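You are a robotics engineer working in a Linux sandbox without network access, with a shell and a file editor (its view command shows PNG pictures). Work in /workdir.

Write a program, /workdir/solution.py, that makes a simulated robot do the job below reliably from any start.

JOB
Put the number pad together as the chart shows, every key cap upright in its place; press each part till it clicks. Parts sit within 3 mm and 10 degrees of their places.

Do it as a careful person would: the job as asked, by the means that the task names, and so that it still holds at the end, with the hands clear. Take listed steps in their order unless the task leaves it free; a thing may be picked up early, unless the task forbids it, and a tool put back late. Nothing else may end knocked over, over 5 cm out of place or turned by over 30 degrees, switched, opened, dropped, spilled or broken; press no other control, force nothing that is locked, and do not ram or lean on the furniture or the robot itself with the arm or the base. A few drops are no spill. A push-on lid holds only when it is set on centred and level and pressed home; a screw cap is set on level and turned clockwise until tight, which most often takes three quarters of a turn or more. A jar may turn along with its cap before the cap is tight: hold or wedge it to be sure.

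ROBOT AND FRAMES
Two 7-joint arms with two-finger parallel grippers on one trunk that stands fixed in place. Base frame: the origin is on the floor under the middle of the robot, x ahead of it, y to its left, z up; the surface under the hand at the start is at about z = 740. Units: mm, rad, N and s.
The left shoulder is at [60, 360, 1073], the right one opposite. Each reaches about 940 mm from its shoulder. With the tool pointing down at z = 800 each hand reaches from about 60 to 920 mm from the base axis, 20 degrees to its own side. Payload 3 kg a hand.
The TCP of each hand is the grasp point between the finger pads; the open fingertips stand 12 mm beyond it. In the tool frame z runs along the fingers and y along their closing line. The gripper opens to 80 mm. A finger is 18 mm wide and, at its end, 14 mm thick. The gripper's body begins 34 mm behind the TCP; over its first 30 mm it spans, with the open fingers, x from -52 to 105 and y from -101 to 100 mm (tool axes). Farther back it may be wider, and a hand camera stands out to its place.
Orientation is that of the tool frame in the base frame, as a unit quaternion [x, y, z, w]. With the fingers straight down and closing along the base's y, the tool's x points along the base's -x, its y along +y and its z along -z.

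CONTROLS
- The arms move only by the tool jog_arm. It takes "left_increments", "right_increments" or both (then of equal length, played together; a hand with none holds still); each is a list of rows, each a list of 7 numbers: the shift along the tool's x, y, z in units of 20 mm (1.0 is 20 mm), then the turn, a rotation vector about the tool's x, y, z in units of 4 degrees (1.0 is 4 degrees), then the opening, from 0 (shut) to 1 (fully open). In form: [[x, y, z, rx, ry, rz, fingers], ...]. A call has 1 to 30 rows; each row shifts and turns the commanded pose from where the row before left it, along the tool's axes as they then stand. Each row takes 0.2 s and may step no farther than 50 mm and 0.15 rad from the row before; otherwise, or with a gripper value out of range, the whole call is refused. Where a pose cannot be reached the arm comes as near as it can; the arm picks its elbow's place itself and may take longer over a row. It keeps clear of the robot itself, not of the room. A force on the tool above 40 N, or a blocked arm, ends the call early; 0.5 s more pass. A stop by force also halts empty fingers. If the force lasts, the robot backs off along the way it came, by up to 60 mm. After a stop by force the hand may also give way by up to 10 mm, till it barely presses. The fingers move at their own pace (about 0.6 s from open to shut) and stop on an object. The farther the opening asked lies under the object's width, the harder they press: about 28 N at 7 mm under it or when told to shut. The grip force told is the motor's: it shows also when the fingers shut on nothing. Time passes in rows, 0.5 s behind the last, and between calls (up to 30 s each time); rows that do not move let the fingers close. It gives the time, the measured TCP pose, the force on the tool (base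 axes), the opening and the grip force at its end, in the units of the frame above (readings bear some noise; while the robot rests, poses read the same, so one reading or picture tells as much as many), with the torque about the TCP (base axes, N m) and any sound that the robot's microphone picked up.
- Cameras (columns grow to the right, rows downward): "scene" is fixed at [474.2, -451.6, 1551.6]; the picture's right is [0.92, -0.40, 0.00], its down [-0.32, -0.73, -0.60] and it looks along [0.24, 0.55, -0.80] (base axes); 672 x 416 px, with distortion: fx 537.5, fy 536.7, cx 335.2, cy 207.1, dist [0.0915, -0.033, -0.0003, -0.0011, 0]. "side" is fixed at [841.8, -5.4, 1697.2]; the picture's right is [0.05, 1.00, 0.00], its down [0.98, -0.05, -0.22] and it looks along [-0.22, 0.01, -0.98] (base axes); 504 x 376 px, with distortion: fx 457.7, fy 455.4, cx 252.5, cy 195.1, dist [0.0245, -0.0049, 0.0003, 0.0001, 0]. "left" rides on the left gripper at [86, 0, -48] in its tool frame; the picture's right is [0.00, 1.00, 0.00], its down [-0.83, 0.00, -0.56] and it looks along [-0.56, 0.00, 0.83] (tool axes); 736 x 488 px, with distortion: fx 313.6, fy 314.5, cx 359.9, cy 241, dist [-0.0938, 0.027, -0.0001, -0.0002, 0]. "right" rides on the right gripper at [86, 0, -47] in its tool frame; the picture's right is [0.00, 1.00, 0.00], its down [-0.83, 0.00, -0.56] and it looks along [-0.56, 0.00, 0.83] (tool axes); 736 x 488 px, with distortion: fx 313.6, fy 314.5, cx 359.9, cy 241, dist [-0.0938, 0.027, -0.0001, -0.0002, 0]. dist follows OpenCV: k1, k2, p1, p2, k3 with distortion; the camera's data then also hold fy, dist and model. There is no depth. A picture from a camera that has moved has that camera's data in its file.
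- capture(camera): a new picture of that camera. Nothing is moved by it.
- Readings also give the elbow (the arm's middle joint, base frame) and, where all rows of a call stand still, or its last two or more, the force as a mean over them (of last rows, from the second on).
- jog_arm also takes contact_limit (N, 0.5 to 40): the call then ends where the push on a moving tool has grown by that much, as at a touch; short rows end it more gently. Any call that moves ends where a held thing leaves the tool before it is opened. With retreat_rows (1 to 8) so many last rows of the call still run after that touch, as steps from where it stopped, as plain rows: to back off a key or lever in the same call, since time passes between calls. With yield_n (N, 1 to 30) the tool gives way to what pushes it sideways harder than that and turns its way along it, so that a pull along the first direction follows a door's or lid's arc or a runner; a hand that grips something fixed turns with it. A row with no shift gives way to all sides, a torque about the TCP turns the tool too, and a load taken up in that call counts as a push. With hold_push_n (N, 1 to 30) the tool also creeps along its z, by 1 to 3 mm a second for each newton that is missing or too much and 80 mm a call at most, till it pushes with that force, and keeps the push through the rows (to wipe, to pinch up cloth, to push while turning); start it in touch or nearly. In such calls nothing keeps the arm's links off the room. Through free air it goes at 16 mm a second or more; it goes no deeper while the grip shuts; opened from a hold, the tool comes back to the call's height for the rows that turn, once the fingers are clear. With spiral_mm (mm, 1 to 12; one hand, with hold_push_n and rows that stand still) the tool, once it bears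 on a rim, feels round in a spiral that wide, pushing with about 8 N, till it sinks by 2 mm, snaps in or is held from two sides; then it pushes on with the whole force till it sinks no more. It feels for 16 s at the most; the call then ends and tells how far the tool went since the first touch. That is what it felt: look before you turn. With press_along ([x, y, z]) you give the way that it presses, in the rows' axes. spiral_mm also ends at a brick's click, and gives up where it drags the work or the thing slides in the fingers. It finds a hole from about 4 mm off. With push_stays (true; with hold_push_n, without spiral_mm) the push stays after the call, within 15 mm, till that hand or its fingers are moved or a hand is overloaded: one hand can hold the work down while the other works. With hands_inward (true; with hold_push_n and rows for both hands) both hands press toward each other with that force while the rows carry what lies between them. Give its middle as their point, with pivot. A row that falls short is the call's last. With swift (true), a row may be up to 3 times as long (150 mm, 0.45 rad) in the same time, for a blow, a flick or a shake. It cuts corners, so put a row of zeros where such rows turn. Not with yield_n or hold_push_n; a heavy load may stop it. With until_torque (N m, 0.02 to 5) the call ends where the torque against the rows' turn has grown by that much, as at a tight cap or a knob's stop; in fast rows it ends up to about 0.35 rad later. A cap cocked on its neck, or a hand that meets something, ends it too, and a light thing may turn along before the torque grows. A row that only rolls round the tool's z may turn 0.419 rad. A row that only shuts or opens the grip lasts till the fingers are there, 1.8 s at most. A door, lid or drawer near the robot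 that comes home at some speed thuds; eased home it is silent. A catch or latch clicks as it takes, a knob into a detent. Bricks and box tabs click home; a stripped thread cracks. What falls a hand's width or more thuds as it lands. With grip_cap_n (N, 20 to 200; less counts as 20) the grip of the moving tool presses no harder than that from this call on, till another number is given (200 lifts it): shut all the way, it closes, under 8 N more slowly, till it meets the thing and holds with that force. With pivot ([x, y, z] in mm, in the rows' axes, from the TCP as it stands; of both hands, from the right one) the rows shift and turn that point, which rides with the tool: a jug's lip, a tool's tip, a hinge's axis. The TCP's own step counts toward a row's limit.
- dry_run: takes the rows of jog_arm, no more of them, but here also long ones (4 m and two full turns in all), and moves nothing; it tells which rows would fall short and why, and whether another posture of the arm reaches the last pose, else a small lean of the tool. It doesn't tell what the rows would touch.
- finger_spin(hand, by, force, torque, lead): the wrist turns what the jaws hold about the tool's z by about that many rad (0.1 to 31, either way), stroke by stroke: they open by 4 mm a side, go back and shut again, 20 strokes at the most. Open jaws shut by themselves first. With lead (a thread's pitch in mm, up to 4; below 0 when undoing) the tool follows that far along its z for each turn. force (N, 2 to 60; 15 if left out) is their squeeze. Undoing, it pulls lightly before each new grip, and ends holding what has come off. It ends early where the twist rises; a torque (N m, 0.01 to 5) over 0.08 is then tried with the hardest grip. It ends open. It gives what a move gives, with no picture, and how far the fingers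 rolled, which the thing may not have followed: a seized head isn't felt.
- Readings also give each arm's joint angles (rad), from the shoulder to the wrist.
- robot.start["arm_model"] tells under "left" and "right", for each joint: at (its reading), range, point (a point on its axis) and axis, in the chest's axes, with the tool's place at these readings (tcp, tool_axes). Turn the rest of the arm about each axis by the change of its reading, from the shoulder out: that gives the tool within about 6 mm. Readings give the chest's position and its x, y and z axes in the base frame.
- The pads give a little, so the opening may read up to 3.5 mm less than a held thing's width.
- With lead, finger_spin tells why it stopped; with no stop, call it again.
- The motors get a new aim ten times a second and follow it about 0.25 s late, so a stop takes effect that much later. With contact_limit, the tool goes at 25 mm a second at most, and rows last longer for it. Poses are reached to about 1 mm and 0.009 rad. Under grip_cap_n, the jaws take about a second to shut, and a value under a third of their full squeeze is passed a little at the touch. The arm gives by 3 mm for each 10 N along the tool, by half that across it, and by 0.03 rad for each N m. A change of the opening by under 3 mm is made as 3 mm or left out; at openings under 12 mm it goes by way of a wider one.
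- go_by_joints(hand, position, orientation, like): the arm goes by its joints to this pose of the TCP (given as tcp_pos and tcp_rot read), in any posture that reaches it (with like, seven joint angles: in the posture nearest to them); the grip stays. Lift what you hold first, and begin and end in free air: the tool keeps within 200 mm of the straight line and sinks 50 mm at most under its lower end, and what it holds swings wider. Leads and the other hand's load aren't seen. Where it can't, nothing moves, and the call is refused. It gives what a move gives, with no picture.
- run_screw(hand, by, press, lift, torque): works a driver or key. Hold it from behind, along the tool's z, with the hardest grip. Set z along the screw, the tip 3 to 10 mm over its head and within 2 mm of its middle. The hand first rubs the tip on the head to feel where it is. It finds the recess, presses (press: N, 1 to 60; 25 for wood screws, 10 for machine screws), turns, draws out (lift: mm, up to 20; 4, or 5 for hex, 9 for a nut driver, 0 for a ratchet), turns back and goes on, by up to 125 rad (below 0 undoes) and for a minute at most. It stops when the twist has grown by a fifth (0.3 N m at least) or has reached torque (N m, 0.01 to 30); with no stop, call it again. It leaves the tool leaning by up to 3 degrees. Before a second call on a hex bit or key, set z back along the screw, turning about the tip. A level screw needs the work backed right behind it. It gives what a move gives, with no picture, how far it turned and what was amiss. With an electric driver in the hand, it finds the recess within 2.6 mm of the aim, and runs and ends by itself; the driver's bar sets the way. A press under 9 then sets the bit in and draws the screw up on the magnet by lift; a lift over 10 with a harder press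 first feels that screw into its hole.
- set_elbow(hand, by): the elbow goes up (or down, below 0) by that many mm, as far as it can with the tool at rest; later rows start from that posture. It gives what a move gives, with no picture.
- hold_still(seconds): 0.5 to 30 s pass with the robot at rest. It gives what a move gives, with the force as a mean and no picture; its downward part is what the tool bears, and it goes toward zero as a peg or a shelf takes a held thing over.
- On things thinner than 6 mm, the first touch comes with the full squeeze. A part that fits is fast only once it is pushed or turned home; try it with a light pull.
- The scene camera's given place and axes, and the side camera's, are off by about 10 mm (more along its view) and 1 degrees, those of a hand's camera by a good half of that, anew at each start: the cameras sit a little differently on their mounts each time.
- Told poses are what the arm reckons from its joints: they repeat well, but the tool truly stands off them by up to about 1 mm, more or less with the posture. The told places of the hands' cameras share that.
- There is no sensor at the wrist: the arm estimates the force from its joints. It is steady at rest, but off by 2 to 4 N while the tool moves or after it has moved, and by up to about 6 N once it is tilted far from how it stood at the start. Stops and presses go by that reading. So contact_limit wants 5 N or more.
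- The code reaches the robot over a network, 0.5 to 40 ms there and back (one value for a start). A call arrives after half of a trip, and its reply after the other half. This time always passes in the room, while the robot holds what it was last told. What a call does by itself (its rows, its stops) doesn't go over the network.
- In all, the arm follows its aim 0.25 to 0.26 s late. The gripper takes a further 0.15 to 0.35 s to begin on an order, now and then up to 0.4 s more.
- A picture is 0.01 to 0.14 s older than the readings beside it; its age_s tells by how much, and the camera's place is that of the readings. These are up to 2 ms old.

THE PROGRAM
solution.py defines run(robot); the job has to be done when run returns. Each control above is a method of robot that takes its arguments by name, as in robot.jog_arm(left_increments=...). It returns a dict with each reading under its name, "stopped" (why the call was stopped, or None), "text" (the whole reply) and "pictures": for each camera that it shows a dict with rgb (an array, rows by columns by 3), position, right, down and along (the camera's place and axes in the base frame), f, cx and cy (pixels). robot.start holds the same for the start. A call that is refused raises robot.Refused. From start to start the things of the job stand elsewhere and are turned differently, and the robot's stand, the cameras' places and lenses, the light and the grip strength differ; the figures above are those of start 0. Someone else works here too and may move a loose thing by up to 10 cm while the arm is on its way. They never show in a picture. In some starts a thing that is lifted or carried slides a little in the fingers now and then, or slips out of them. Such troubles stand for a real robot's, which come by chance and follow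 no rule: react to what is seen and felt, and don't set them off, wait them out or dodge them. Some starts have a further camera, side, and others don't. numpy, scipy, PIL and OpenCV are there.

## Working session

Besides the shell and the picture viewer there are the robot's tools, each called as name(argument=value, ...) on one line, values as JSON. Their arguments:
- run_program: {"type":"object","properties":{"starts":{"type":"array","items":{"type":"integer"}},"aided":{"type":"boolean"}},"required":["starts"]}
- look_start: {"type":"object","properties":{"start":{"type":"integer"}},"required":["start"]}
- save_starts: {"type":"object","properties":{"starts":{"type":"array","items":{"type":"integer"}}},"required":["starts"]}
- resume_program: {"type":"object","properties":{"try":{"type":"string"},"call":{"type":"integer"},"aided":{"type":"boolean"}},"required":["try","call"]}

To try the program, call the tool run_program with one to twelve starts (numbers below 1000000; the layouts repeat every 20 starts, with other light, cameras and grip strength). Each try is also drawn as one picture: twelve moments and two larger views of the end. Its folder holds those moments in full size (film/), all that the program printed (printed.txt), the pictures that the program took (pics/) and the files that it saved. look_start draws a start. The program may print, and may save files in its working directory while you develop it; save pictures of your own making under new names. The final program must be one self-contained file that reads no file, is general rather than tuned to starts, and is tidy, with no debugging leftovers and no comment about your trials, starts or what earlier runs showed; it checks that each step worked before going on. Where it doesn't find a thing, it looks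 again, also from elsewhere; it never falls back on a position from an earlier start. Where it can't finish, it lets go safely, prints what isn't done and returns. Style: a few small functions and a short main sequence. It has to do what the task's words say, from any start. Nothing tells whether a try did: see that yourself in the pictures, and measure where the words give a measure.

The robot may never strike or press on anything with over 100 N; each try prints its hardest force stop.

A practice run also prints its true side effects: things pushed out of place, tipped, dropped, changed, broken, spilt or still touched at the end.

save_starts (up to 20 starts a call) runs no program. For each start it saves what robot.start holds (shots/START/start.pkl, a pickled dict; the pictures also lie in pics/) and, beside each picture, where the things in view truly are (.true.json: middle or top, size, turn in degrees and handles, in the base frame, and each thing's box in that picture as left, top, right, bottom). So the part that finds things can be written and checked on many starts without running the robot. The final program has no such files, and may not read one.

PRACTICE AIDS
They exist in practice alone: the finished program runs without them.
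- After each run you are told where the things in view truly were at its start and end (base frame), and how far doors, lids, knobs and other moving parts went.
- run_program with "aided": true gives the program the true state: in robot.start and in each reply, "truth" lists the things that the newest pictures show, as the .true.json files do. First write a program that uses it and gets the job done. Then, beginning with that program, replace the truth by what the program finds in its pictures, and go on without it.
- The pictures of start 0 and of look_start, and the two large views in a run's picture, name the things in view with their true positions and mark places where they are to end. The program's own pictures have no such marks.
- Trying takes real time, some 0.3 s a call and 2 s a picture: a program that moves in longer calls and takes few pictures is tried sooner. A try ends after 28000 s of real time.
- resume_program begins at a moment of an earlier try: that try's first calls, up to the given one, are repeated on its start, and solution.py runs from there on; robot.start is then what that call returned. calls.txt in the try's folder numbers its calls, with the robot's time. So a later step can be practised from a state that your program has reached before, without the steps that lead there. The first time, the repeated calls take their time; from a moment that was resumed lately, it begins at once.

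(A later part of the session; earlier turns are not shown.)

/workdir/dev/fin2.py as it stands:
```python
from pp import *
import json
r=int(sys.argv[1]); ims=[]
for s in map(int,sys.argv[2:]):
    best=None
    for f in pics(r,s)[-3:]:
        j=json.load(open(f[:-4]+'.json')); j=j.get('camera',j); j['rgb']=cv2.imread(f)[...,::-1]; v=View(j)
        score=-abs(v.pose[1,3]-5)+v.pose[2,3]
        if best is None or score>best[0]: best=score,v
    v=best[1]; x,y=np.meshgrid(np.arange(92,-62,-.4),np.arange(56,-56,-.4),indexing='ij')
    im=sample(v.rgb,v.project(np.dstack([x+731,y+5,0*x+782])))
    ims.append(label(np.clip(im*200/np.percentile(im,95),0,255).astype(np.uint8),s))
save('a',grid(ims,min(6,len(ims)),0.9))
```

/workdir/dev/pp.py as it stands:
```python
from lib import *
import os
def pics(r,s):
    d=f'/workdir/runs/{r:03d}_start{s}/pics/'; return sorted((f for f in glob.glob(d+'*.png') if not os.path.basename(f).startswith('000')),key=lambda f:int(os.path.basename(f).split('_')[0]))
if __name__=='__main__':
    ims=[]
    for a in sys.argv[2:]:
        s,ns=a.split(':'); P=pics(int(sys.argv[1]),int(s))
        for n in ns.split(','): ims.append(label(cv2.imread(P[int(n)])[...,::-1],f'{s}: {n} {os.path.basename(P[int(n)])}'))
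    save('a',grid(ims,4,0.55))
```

run_program(starts=[39,40,41,42,43,44,45,46,47,48])

```text
start 39: the program ran to its end; ended at 1222 s after 889 calls; force stops 0; side effects: none; picture: runs/036_start39/film.png
truly, at the start (base frame, mm): penlight cell middle [849.0, 135.0, 757.0], turned -90.0 degrees; cell cover middle [849.0, -135.0, 755.0], turned -86.0 degrees; key cap middle [672.0, 168.0, 755.0], turned -92.0 degrees; key cap middle [789.0, -157.0, 755.0], turned -68.0 degrees; key cap middle [674.0, 222.0, 755.0], turned -68.0 degrees; key cap middle [787.0, 226.0, 755.0], turned -85.0 degrees; key cap middle [728.0, 113.0, 755.0], turned -89.0 degrees; key cap middle [733.0, -100.0, 755.0], turned 6.0 degrees; key cap middle [673.0, 110.0, 755.0], turned -101.0 degrees; key cap middle [729.0, 227.0, 755.0], turned -82.0 degrees; key cap middle [730.0, 169.0, 755.0], turned -112.0 degrees; key cap middle [729.0, -216.0, 755.0], turned -10.0 degrees; key cap middle [673.0, -216.0, 755.0], turned -75.0 degrees; key cap middle [790.0, -215.0, 755.0], turned -108.0 degrees; key cap middle [731.0, -157.0, 755.0], turned -74.0 degrees; wide key cap middle [790.0, 111.0, 755.0], turned -109.0 degrees
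truly, at the end (base frame, mm): penlight cell middle [797.0, 5.0, 760.0], turned -90.0 degrees; cell cover middle [797.0, 5.0, 765.0], turned -90.0 degrees; key cap middle [769.0, 34.0, 776.0], turned -90.0 degrees; key cap middle [769.0, 15.0, 776.0], turned -90.0 degrees; key cap middle [769.0, -4.0, 776.0], turned -90.0 degrees; key cap middle [769.0, -23.0, 776.0], turned -90.0 degrees; key cap middle [750.0, 34.0, 776.0], turned -90.0 degrees; key cap middle [750.0, 15.0, 776.0], turned -90.0 degrees; key cap middle [750.0, -4.0, 776.0], turned -90.0 degrees; key cap middle [731.0, 34.0, 776.0], turned -89.0 degrees; key cap middle [731.0, 15.0, 776.0], turned -92.0 degrees; key cap middle [731.0, -4.0, 776.0], turned -90.0 degrees; key cap middle [712.0, 34.0, 776.0], turned -89.0 degrees; key cap middle [712.0, 15.0, 776.0], turned -91.0 degrees; key cap middle [712.0, -4.0, 776.0], turned -90.0 degrees; wide key cap middle [693.0, 25.0, 776.0], turned -90.0 degrees
Another try at the cap in row 1, column 4: it slipped out of the fingers.
The number pad is together.

start 40: the program ran to its end; ended at 1023 s after 752 calls; force stops 0; side effects: none; picture: runs/036_start40/film.png
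truly, at the start (base frame, mm): penlight cell middle [849.0, 135.0, 757.0], turned -90.0 degrees; cell cover middle [849.0, -135.0, 755.0], turned -86.0 degrees; key cap middle [672.0, 168.0, 755.0], turned -92.0 degrees; key cap middle [789.0, -157.0, 755.0], turned -68.0 degrees; key cap middle [674.0, 222.0, 755.0], turned -68.0 degrees; key cap middle [787.0, 226.0, 755.0], turned -85.0 degrees; key cap middle [728.0, 113.0, 755.0], turned -89.0 degrees; key cap middle [733.0, -100.0, 755.0], turned 6.0 degrees; key cap middle [673.0, 110.0, 755.0], turned -101.0 degrees; key cap middle [729.0, 227.0, 755.0], turned -82.0 degrees; key cap middle [730.0, 169.0, 755.0], turned -112.0 degrees; key cap middle [729.0, -216.0, 755.0], turned -10.0 degrees; key cap middle [673.0, -216.0, 755.0], turned -75.0 degrees; key cap middle [790.0, -215.0, 755.0], turned -108.0 degrees; key cap middle [731.0, -157.0, 755.0], turned -74.0 degrees; wide key cap middle [790.0, 111.0, 755.0], turned -109.0 degrees
truly, at the end (base frame, mm): penlight cell middle [797.0, 5.0, 760.0], turned -89.0 degrees; cell cover middle [797.0, 5.0, 765.0], turned -90.0 degrees; key cap middle [769.0, 33.0, 776.0], turned -90.0 degrees; key cap middle [769.0, 14.0, 776.0], turned -90.0 degrees; key cap middle [769.0, -5.0, 776.0], turned -90.0 degrees; key cap middle [769.0, -24.0, 776.0], turned -90.0 degrees; key cap middle [750.0, 33.0, 776.0], turned -88.0 degrees; key cap middle [750.0, 14.0, 776.0], turned -89.0 degrees; key cap middle [750.0, -5.0, 776.0], turned -90.0 degrees; key cap middle [730.0, 33.0, 776.0], turned -90.0 degrees; key cap middle [731.0, 14.0, 776.0], turned -90.0 degrees; key cap middle [731.0, -5.0, 776.0], turned -90.0 degrees; key cap middle [711.0, 33.0,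 776.0], turned -90.0 degrees; key cap middle [712.0, 14.0, 776.0], turned -89.0 degrees; key cap middle [712.0, -5.0, 776.0], turned -90.0 degrees; wide key cap middle [692.0, 23.0, 776.0], turned -89.0 degrees
Another try at the cap in row 1, column 3: it slid in the fingers.
The number pad is together.

start 41: the program ran to its end; ended at 896 s after 659 calls; force stops 0; side effects: none; picture: runs/036_start41/film.png
truly, at the start (base frame, mm): penlight cell middle [849.0, 135.0, 757.0], turned -90.0 degrees; cell cover middle [849.0, -135.0, 755.0], turned -86.0 degrees; key cap middle [672.0, 168.0, 755.0], turned -92.0 degrees; key cap middle [789.0, -157.0, 755.0], turned -68.0 degrees; key cap middle [674.0, 222.0, 755.0], turned -68.0 degrees; key cap middle [787.0, 226.0, 755.0], turned -85.0 degrees; key cap middle [728.0, 113.0, 755.0], turned -89.0 degrees; key cap middle [733.0, -100.0, 755.0], turned 6.0 degrees; key cap middle [673.0, 110.0, 755.0], turned -101.0 degrees; key cap middle [729.0, 227.0, 755.0], turned -82.0 degrees; key cap middle [730.0, 169.0, 755.0], turned -112.0 degrees; key cap middle [729.0, -216.0, 755.0], turned -10.0 degrees; key cap middle [673.0, -216.0, 755.0], turned -75.0 degrees; key cap middle [790.0, -215.0, 755.0], turned -108.0 degrees; key cap middle [731.0, -157.0, 755.0], turned -74.0 degrees; wide key cap middle [790.0, 111.0, 755.0], turned -109.0 degrees
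truly, at the end (base frame, mm): penlight cell middle [797.0, 5.0, 760.0], turned -92.0 degrees; cell cover middle [797.0, 5.0, 765.0], turned -90.0 degrees; key cap middle [769.0, 34.0, 776.0], turned -90.0 degrees; key cap middle [769.0, 15.0, 776.0], turned -90.0 degrees; key cap middle [769.0, -4.0, 776.0], turned -90.0 degrees; key cap middle [769.0, -23.0, 776.0], turned -90.0 degrees; key cap middle [750.0, 34.0, 776.0], turned -90.0 degrees; key cap middle [750.0, 15.0, 776.0], turned -90.0 degrees; key cap middle [750.0, -4.0, 776.0], turned -90.0 degrees; key cap middle [731.0, 34.0, 776.0], turned -91.0 degrees; key cap middle [731.0, 15.0, 776.0], turned -90.0 degrees; key cap middle [731.0, -4.0, 776.0], turned -90.0 degrees; key cap middle [712.0, 34.0, 776.0], turned -90.0 degrees; key cap middle [712.0, 15.0, 776.0], turned -90.0 degrees; key cap middle [712.0, -4.0, 776.0], turned -90.0 degrees; wide key cap middle [693.0, 24.0, 776.0], turned -89.0 degrees
The number pad is together.

start 42: the program ran to its end; ended at 923 s after 661 calls; force stops 0; side effects: none; picture: runs/036_start42/film.png
truly, at the start (base frame, mm): penlight cell middle [849.0, 135.0, 757.0], turned -90.0 degrees; cell cover middle [849.0, -135.0, 755.0], turned -86.0 degrees; key cap middle [672.0, 168.0, 755.0], turned -92.0 degrees; key cap middle [789.0, -157.0, 755.0], turned -68.0 degrees; key cap middle [674.0, 222.0, 755.0], turned -68.0 degrees; key cap middle [787.0, 226.0, 755.0], turned -85.0 degrees; key cap middle [728.0, 113.0, 755.0], turned -89.0 degrees; key cap middle [734.0, -100.0, 755.0], turned 6.0 degrees; key cap middle [673.0, 110.0, 755.0], turned -101.0 degrees; key cap middle [729.0, 227.0, 755.0], turned -82.0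 degrees; key cap middle [730.0, 169.0, 755.0], turned -112.0 degrees; key cap middle [729.0, -216.0, 755.0], turned -10.0 degrees; key cap middle [673.0, -216.0, 755.0], turned -75.0 degrees; key cap middle [790.0, -215.0, 755.0], turned -108.0 degrees; key cap middle [731.0, -157.0, 755.0], turned -74.0 degrees; wide key cap middle [790.0, 111.0, 755.0], turned -109.0 degrees
truly, at the end (base frame, mm): penlight cell middle [797.0, 6.0, 760.0], turned -89.0 degrees; cell cover middle [797.0, 6.0, 765.0], turned -90.0 degrees; key cap middle [769.0, 34.0, 776.0], turned -90.0 degrees; key cap middle [769.0, 15.0, 776.0], turned -89.0 degrees; key cap middle [769.0, -4.0, 776.0], turned -89.0 degrees; key cap middle [769.0, -23.0, 776.0], turned -90.0 degrees; key cap middle [750.0, 34.0, 776.0], turned -90.0 degrees; key cap middle [750.0, 15.0, 776.0], turned -89.0 degrees; key cap middle [750.0, -4.0, 776.0], turned -90.0 degrees; key cap middle [731.0, 34.0, 776.0], turned -90.0 degrees; key cap middle [731.0, 15.0, 776.0], turned -90.0 degrees; key cap middle [731.0, -4.0, 776.0], turned -90.0 degrees; key cap middle [711.0, 33.0, 776.0], turned -89.0 degrees; key cap middle [712.0, 14.0, 776.0], turned -89.0 degrees; key cap middle [712.0, -5.0, 776.0], turned -89.0 degrees; wide key cap middle [693.0, 24.0, 776.0], turned -90.0 degrees
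The number pad is together.

start 43: the program ran to its end; ended at 1021 s after 741 calls; force stops 0; side effects: none; picture: runs/036_start43/film.png
truly, at the start (base frame, mm): penlight cell middle [849.0, 135.0, 757.0], turned -90.0 degrees; cell cover middle [849.0, -135.0, 755.0], turned -86.0 degrees; key cap middle [672.0, 168.0, 755.0], turned -92.0 degrees; key cap middle [789.0, -157.0, 755.0], turned -68.0 degrees; key cap middle [674.0, 222.0, 755.0], turned -68.0 degrees; key cap middle [787.0, 226.0, 755.0], turned -85.0 degrees; key cap middle [728.0, 113.0, 755.0], turned -89.0 degrees; key cap middle [733.0, -100.0, 755.0], turned 6.0 degrees; key cap middle [673.0, 110.0, 755.0], turned -101.0 degrees; key cap middle [729.0, 227.0, 755.0], turned -82.0 degrees; key cap middle [730.0, 169.0, 755.0], turned -112.0 degrees; key cap middle [729.0, -216.0, 755.0], turned -10.0 degrees; key cap middle [673.0, -216.0, 755.0], turned -75.0 degrees; key cap middle [790.0, -215.0, 755.0], turned -108.0 degrees; key cap middle [731.0, -157.0, 755.0], turned -74.0 degrees; wide key cap middle [790.0, 111.0, 755.0], turned -109.0 degrees
truly, at the end (base frame, mm): penlight cell middle [797.0, 5.0, 760.0], turned -90.0 degrees; cell cover middle [797.0, 5.0, 765.0], turned -90.0 degrees; key cap middle [769.0, 34.0, 776.0], turned -90.0 degrees; key cap middle [769.0, 15.0, 777.0], turned -90.0 degrees; key cap middle [769.0, -4.0, 776.0], turned -90.0 degrees; key cap middle [769.0, -23.0, 776.0], turned -91.0 degrees; key cap middle [750.0, 34.0, 776.0], turned -90.0 degrees; key cap middle [750.0, 15.0, 776.0], turned -90.0 degrees; key cap middle [750.0, -4.0, 776.0], turned -89.0 degrees; key cap middle [731.0, 33.0, 777.0],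 turned -90.0 degrees; key cap middle [731.0, 15.0, 776.0], turned -90.0 degrees; key cap middle [731.0, -4.0, 776.0], turned -90.0 degrees; key cap middle [712.0, 34.0, 776.0], turned -90.0 degrees; key cap middle [712.0, 15.0, 776.0], turned -90.0 degrees; key cap middle [712.0, -4.0, 776.0], turned -90.0 degrees; wide key cap middle [693.0, 24.0, 776.0], turned -90.0 degrees
Another try at the cap in row 3, column 3: it slid in the fingers.
The number pad is together.

start 44: the program ran to its end; ended at 885 s after 661 calls; force stops 0; side effects: none; picture: runs/036_start44/film.png
truly, at the start (base frame, mm): penlight cell middle [849.0, 135.0, 757.0], turned -90.0 degrees; cell cover middle [849.0, -135.0, 755.0], turned -86.0 degrees; key cap middle [672.0, 168.0, 755.0], turned -92.0 degrees; key cap middle [789.0, -157.0, 755.0], turned -68.0 degrees; key cap middle [674.0, 222.0, 755.0], turned -68.0 degrees; key cap middle [787.0, 226.0, 755.0], turned -85.0 degrees; key cap middle [728.0, 113.0, 755.0], turned -89.0 degrees; key cap middle [733.0, -100.0, 755.0], turned 6.0 degrees; key cap middle [673.0, 110.0, 755.0], turned -101.0 degrees; key cap middle [729.0, 227.0, 755.0], turned -82.0 degrees; key cap middle [730.0, 169.0, 755.0], turned -112.0 degrees; key cap middle [729.0, -216.0, 755.0], turned -10.0 degrees; key cap middle [673.0, -216.0, 755.0], turned -75.0 degrees; key cap middle [790.0, -215.0, 755.0], turned -108.0 degrees; key cap middle [731.0, -157.0, 755.0], turned -74.0 degrees; wide key cap middle [790.0, 111.0, 755.0], turned -109.0 degrees
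truly, at the end (base frame, mm): penlight cell middle [798.0, 4.0, 760.0], turned -90.0 degrees; cell cover middle [798.0, 4.0, 765.0], turned -90.0 degrees; key cap middle [769.0, 33.0, 776.0], turned -90.0 degrees; key cap middle [769.0, 14.0, 776.0], turned -90.0 degrees; key cap middle [769.0, -5.0, 776.0], turned -90.0 degrees; key cap middle [769.0, -24.0, 776.0], turned -90.0 degrees; key cap middle [750.0, 33.0, 776.0], turned -90.0 degrees; key cap middle [750.0, 14.0, 776.0], turned -89.0 degrees; key cap middle [750.0, -5.0, 776.0], turned -90.0 degrees; key cap middle [731.0, 33.0, 776.0], turned -90.0 degrees; key cap middle [731.0, 14.0, 776.0], turned -89.0 degrees; key cap middle [731.0, -5.0, 776.0], turned -91.0 degrees; key cap middle [712.0, 33.0, 776.0], turned -90.0 degrees; key cap middle [712.0, 14.0, 776.0], turned -90.0 degrees; key cap middle [712.0, -5.0, 776.0], turned -90.0 degrees; wide key cap middle [693.0, 23.0, 776.0], turned -91.0 degrees
The number pad is together.

start 45: the program ran to its end; ended at 910 s after 669 calls; force stops 0; side effects: none; picture: runs/036_start45/film.png
truly, at the start (base frame, mm): penlight cell middle [849.0, 135.0, 757.0], turned -90.0 degrees; cell cover middle [849.0, -135.0, 755.0], turned -86.0 degrees; key cap middle [672.0, 168.0, 755.0], turned -92.0 degrees; key cap middle [789.0, -157.0, 755.0], turned -68.0 degrees; key cap middle [674.0, 222.0, 755.0], turned -68.0 degrees; key cap middle [787.0, 226.0, 755.0], turned -85.0 degrees; key cap middle [728.0, 113.0, 755.0], turned -89.0 degrees; key cap middle [733.0, -100.0, 755.0], turned 6.0 degrees; key cap middle [673.0, 110.0, 755.0], turned -101.0 degrees; key cap middle [729.0, 227.0, 755.0], turned -82.0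 degrees; key cap middle [730.0, 169.0, 755.0], turned -112.0 degrees; key cap middle [729.0, -216.0, 755.0], turned -10.0 degrees; key cap middle [673.0, -216.0, 755.0], turned -75.0 degrees; key cap middle [790.0, -215.0, 755.0], turned -108.0 degrees; key cap middle [731.0, -157.0, 755.0], turned -74.0 degrees; wide key cap middle [790.0, 111.0, 755.0], turned -109.0 degrees
truly, at the end (base frame, mm): penlight cell middle [797.0, 5.0, 760.0], turned -88.0 degrees; cell cover middle [797.0, 5.0, 765.0], turned -89.0 degrees; key cap middle [768.0, 34.0, 776.0], turned -89.0 degrees; key cap middle [769.0, 15.0, 776.0], turned -89.0 degrees; key cap middle [769.0, -4.0, 776.0], turned -90.0 degrees; key cap middle [769.0, -23.0, 776.0], turned -89.0 degrees; key cap middle [749.0, 34.0, 776.0], turned -89.0 degrees; key cap middle [749.0, 14.0, 776.0], turned -86.0 degrees; key cap middle [750.0, -5.0, 776.0], turned -90.0 degrees; key cap middle [730.0, 33.0, 776.0], turned -89.0 degrees; key cap middle [730.0, 14.0, 776.0], turned -89.0 degrees; key cap middle [731.0, -5.0, 776.0], turned -89.0 degrees; key cap middle [711.0, 33.0, 776.0], turned -89.0 degrees; key cap middle [711.0, 14.0, 776.0], turned -89.0 degrees; key cap middle [712.0, -5.0, 776.0], turned -89.0 degrees; wide key cap middle [692.0, 23.0, 776.0], turned -89.0 degrees
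The number pad is together.

start 46: the program ran to its end; ended at 910 s after 670 calls; force stops 0; side effects: none; picture: runs/036_start46/film.png
truly, at the start (base frame, mm): penlight cell middle [849.0, 135.0, 757.0], turned -90.0 degrees; cell cover middle [849.0, -135.0, 755.0], turned -86.0 degrees; key cap middle [672.0, 168.0, 755.0], turned -92.0 degrees; key cap middle [789.0, -157.0, 755.0], turned -68.0 degrees; key cap middle [674.0, 222.0, 755.0], turned -68.0 degrees; key cap middle [787.0, 226.0, 755.0], turned -85.0 degrees; key cap middle [728.0, 113.0, 755.0], turned -89.0 degrees; key cap middle [733.0, -100.0, 755.0], turned 6.0 degrees; key cap middle [673.0, 110.0, 755.0], turned -101.0 degrees; key cap middle [729.0, 227.0, 755.0], turned -82.0 degrees; key cap middle [730.0, 169.0, 755.0], turned -112.0 degrees; key cap middle [729.0, -216.0, 755.0], turned -10.0 degrees; key cap middle [673.0, -216.0, 755.0], turned -75.0 degrees; key cap middle [790.0, -215.0, 755.0], turned -108.0 degrees; key cap middle [731.0, -157.0, 755.0], turned -74.0 degrees; wide key cap middle [790.0, 111.0, 755.0], turned -109.0 degrees
truly, at the end (base frame, mm): penlight cell middle [798.0, 5.0, 760.0], turned -89.0 degrees; cell cover middle [798.0, 5.0, 765.0], turned -90.0 degrees; key cap middle [769.0, 34.0, 776.0], turned -90.0 degrees; key cap middle [769.0, 15.0, 776.0], turned -90.0 degrees; key cap middle [769.0, -4.0, 776.0], turned -90.0 degrees; key cap middle [769.0, -23.0, 776.0], turned -91.0 degrees; key cap middle [750.0, 34.0, 776.0], turned -90.0 degrees; key cap middle [750.0, 15.0, 776.0], turned -90.0 degrees; key cap middle [750.0, -4.0, 776.0], turned -90.0 degrees; key cap middle [731.0, 34.0, 776.0],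 turned -90.0 degrees; key cap middle [731.0, 15.0, 776.0], turned -90.0 degrees; key cap middle [731.0, -4.0, 776.0], turned -90.0 degrees; key cap middle [712.0, 34.0, 776.0], turned -88.0 degrees; key cap middle [712.0, 15.0, 776.0], turned -90.0 degrees; key cap middle [712.0, -4.0, 776.0], turned -90.0 degrees; wide key cap middle [693.0, 24.0, 776.0], turned -89.0 degrees
The number pad is together.

start 47: the program ran to its end; ended at 1165 s after 865 calls; force stops 0; side effects: none; picture: runs/036_start47/film.png
truly, at the start (base frame, mm): penlight cell middle [849.0, 135.0, 757.0], turned -90.0 degrees; cell cover middle [849.0, -135.0, 755.0], turned -86.0 degrees; key cap middle [672.0, 168.0, 755.0], turned -92.0 degrees; key cap middle [789.0, -157.0, 755.0], turned -68.0 degrees; key cap middle [674.0, 222.0, 755.0], turned -68.0 degrees; key cap middle [787.0, 226.0, 755.0], turned -85.0 degrees; key cap middle [728.0, 113.0, 755.0], turned -89.0 degrees; key cap middle [733.0, -100.0, 755.0], turned 6.0 degrees; key cap middle [673.0, 110.0, 755.0], turned -101.0 degrees; key cap middle [729.0, 227.0, 755.0], turned -82.0 degrees; key cap middle [730.0, 169.0, 755.0], turned -112.0 degrees; key cap middle [729.0, -216.0, 755.0], turned -10.0 degrees; key cap middle [673.0, -216.0, 755.0], turned -75.0 degrees; key cap middle [790.0, -215.0, 755.0], turned -108.0 degrees; key cap middle [731.0, -157.0, 755.0], turned -74.0 degrees; wide key cap middle [790.0, 111.0, 755.0], turned -109.0 degrees
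truly, at the end (base frame, mm): penlight cell middle [798.0, 4.0, 760.0], turned -90.0 degrees; cell cover middle [798.0, 4.0, 765.0], turned -90.0 degrees; key cap middle [769.0, 33.0, 776.0], turned -91.0 degrees; key cap middle [769.0, 14.0, 777.0], turned -91.0 degrees; key cap middle [769.0, -5.0, 776.0], turned -91.0 degrees; key cap middle [769.0, -24.0, 776.0], turned -90.0 degrees; key cap middle [750.0, 33.0, 776.0], turned -90.0 degrees; key cap middle [750.0, 14.0, 776.0], turned -90.0 degrees; key cap middle [750.0, -5.0, 776.0], turned -90.0 degrees; key cap middle [731.0, 33.0, 776.0], turned -90.0 degrees; key cap middle [731.0, 14.0, 776.0], turned -90.0 degrees; key cap middle [731.0, -5.0, 776.0], turned -90.0 degrees; key cap middle [712.0, 33.0, 776.0], turned -90.0 degrees; key cap middle [712.0, 14.0, 776.0], turned -91.0 degrees; key cap middle [712.0, -5.0, 776.0], turned -90.0 degrees; wide key cap middle [693.0, 23.0, 776.0], turned -90.0 degrees
Another try at the cell cover: it slipped out of the fingers.
Another try at the cap in row 1, column 3: it slipped out of the fingers.
The number pad is together.

start 48: the program ran to its end; ended at 894 s after 668 calls; force stops 0; side effects: none; picture: runs/036_start48/film.png
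truly, at the start (base frame, mm): penlight cell middle [849.0, 135.0, 757.0], turned -90.0 degrees; cell cover middle [849.0, -135.0, 755.0], turned -86.0 degrees; key cap middle [672.0, 168.0, 755.0], turned -92.0 degrees; key cap middle [789.0, -157.0, 755.0], turned -68.0 degrees; key cap middle [674.0, 222.0, 755.0], turned -68.0 degrees; key cap middle [787.0, 226.0, 755.0], turned -85.0 degrees; key cap middle [728.0, 113.0, 755.0], turned -89.0 degrees; key cap middle [733.0, -100.0, 755.0], turned 6.0 degrees; key cap middle [673.0, 110.0, 755.0], turned -101.0 degrees; key cap middle [729.0, 227.0, 755.0], turned -82.0 degrees; key cap middle [730.0, 169.0, 755.0], turned -112.0 degrees; key cap middle [729.0, -216.0, 755.0], turned -10.0 degrees; key cap middle [673.0, -216.0, 755.0], turned -75.0 degrees; key cap middle [790.0, -215.0, 755.0], turned -108.0 degrees; key cap middle [731.0, -157.0, 755.0], turned -74.0 degrees; wide key cap middle [790.0, 111.0, 755.0], turned -109.0 degrees
truly, at the end (base frame, mm): penlight cell middle [797.0, 5.0, 760.0], turned -89.0 degrees; cell cover middle [797.0, 5.0, 765.0], turned -90.0 degrees; key cap middle [769.0, 33.0, 776.0], turned -89.0 degrees; key cap middle [769.0, 14.0, 776.0], turned -90.0 degrees; key cap middle [769.0, -5.0, 776.0], turned -90.0 degrees; key cap middle [769.0, -24.0, 776.0], turned -89.0 degrees; key cap middle [750.0, 33.0, 776.0], turned -90.0 degrees; key cap middle [750.0, 14.0, 776.0], turned -90.0 degrees; key cap middle [750.0, -5.0, 776.0], turned -89.0 degrees; key cap middle [731.0, 33.0, 776.0], turned -89.0 degrees; key cap middle [731.0, 14.0, 776.0], turned -89.0 degrees; key cap middle [731.0, -5.0, 776.0], turned -89.0 degrees; key cap middle [712.0, 33.0,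 776.0], turned -90.0 degrees; key cap middle [712.0, 14.0, 776.0], turned -90.0 degrees; key cap middle [712.0, -5.0, 776.0], turned -90.0 degrees; wide key cap middle [693.0, 23.0, 776.0], turned -90.0 degrees
The number pad is together.
```

```bash
cd /workdir/dev && python fin2.py 36 39 40 41 42 43 44 45 46 47 48 && cd .. && md5sum solution.py bak/final_036.py && grep -n -i "start [0-9]\|run [0-9]\|trial\|debug\|TODO" solution.py; sed -n 1,22p solution.py
```

```text
fa620ccfa75d1e5fec352e71901deae5  solution.py
fa620ccfa75d1e5fec352e71901deae5  bak/final_036.py
768:class Trials:
836:    trials, random = Trials(solid, pictures, relief), np.random.default_rng(0)
842:    places, scores = trials.judge(rotations, places)
853:            moved, scores = trials.judge(turned, (places[:, None] + steps[..., :3]).reshape(-1, 3), shake < 1.2)
"""Puts a number pad together: cell, cell cover, then the key caps as the chart shows them."""
from contextlib import contextmanager, suppress
from dataclasses import dataclass
from itertools import product

import cv2
import numpy as np
from scipy import ndimage
from scipy.optimize import least_squares, linear_sum_assignment
from scipy.spatial.transform import Rotation

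# Sizes of the pad and its parts in mm. Heights count from the mat. The pad's frame lies under the
# middle of the key field, with x toward the cell bay and y to the left.
PITCH = 19.05
STEM_Z = 23.1                       # where the red of a stem appears to be
STEM_TOP = 24.2
CAP_SEAT_Z = 22.2                   # underside of a cap that is home
CAP_HEIGHT = 10.0
PRINT_Z = 10.5                      # where the print appears to be, over the cap's underside
BAY_X = 66.6
MAT_THICK = 10.0
CHART_PITCH = 37.0
```

View /workdir/runs/036_start47/film.png

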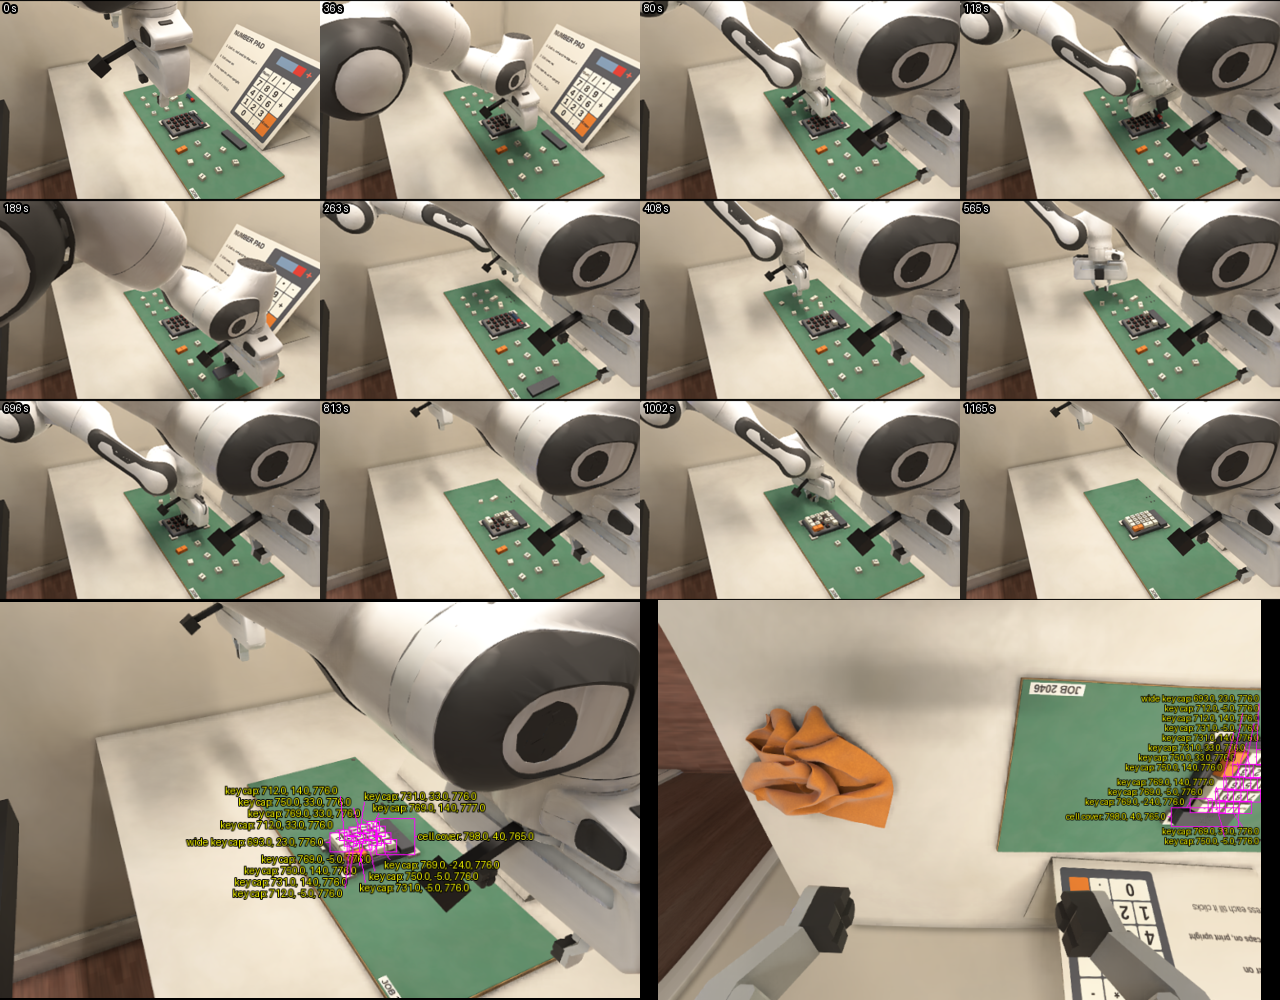

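View /workdir/v/a.png

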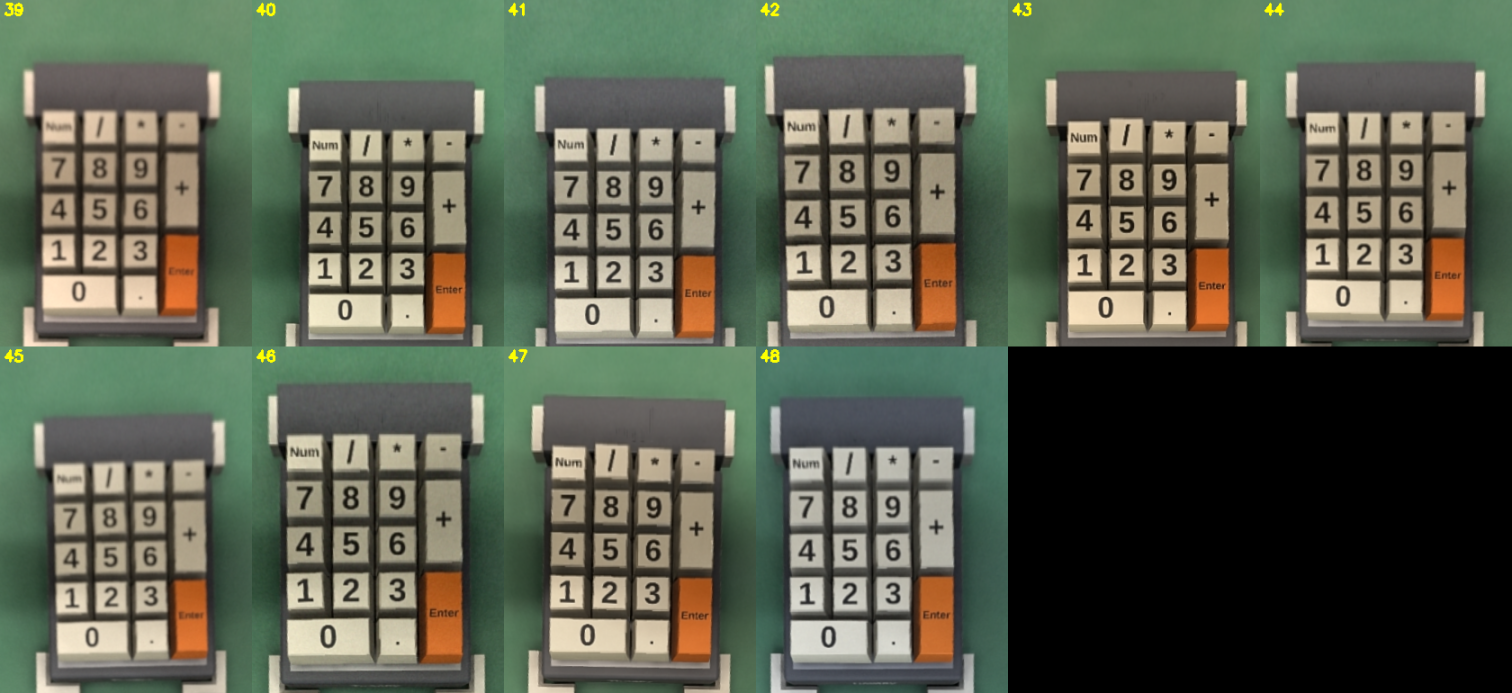

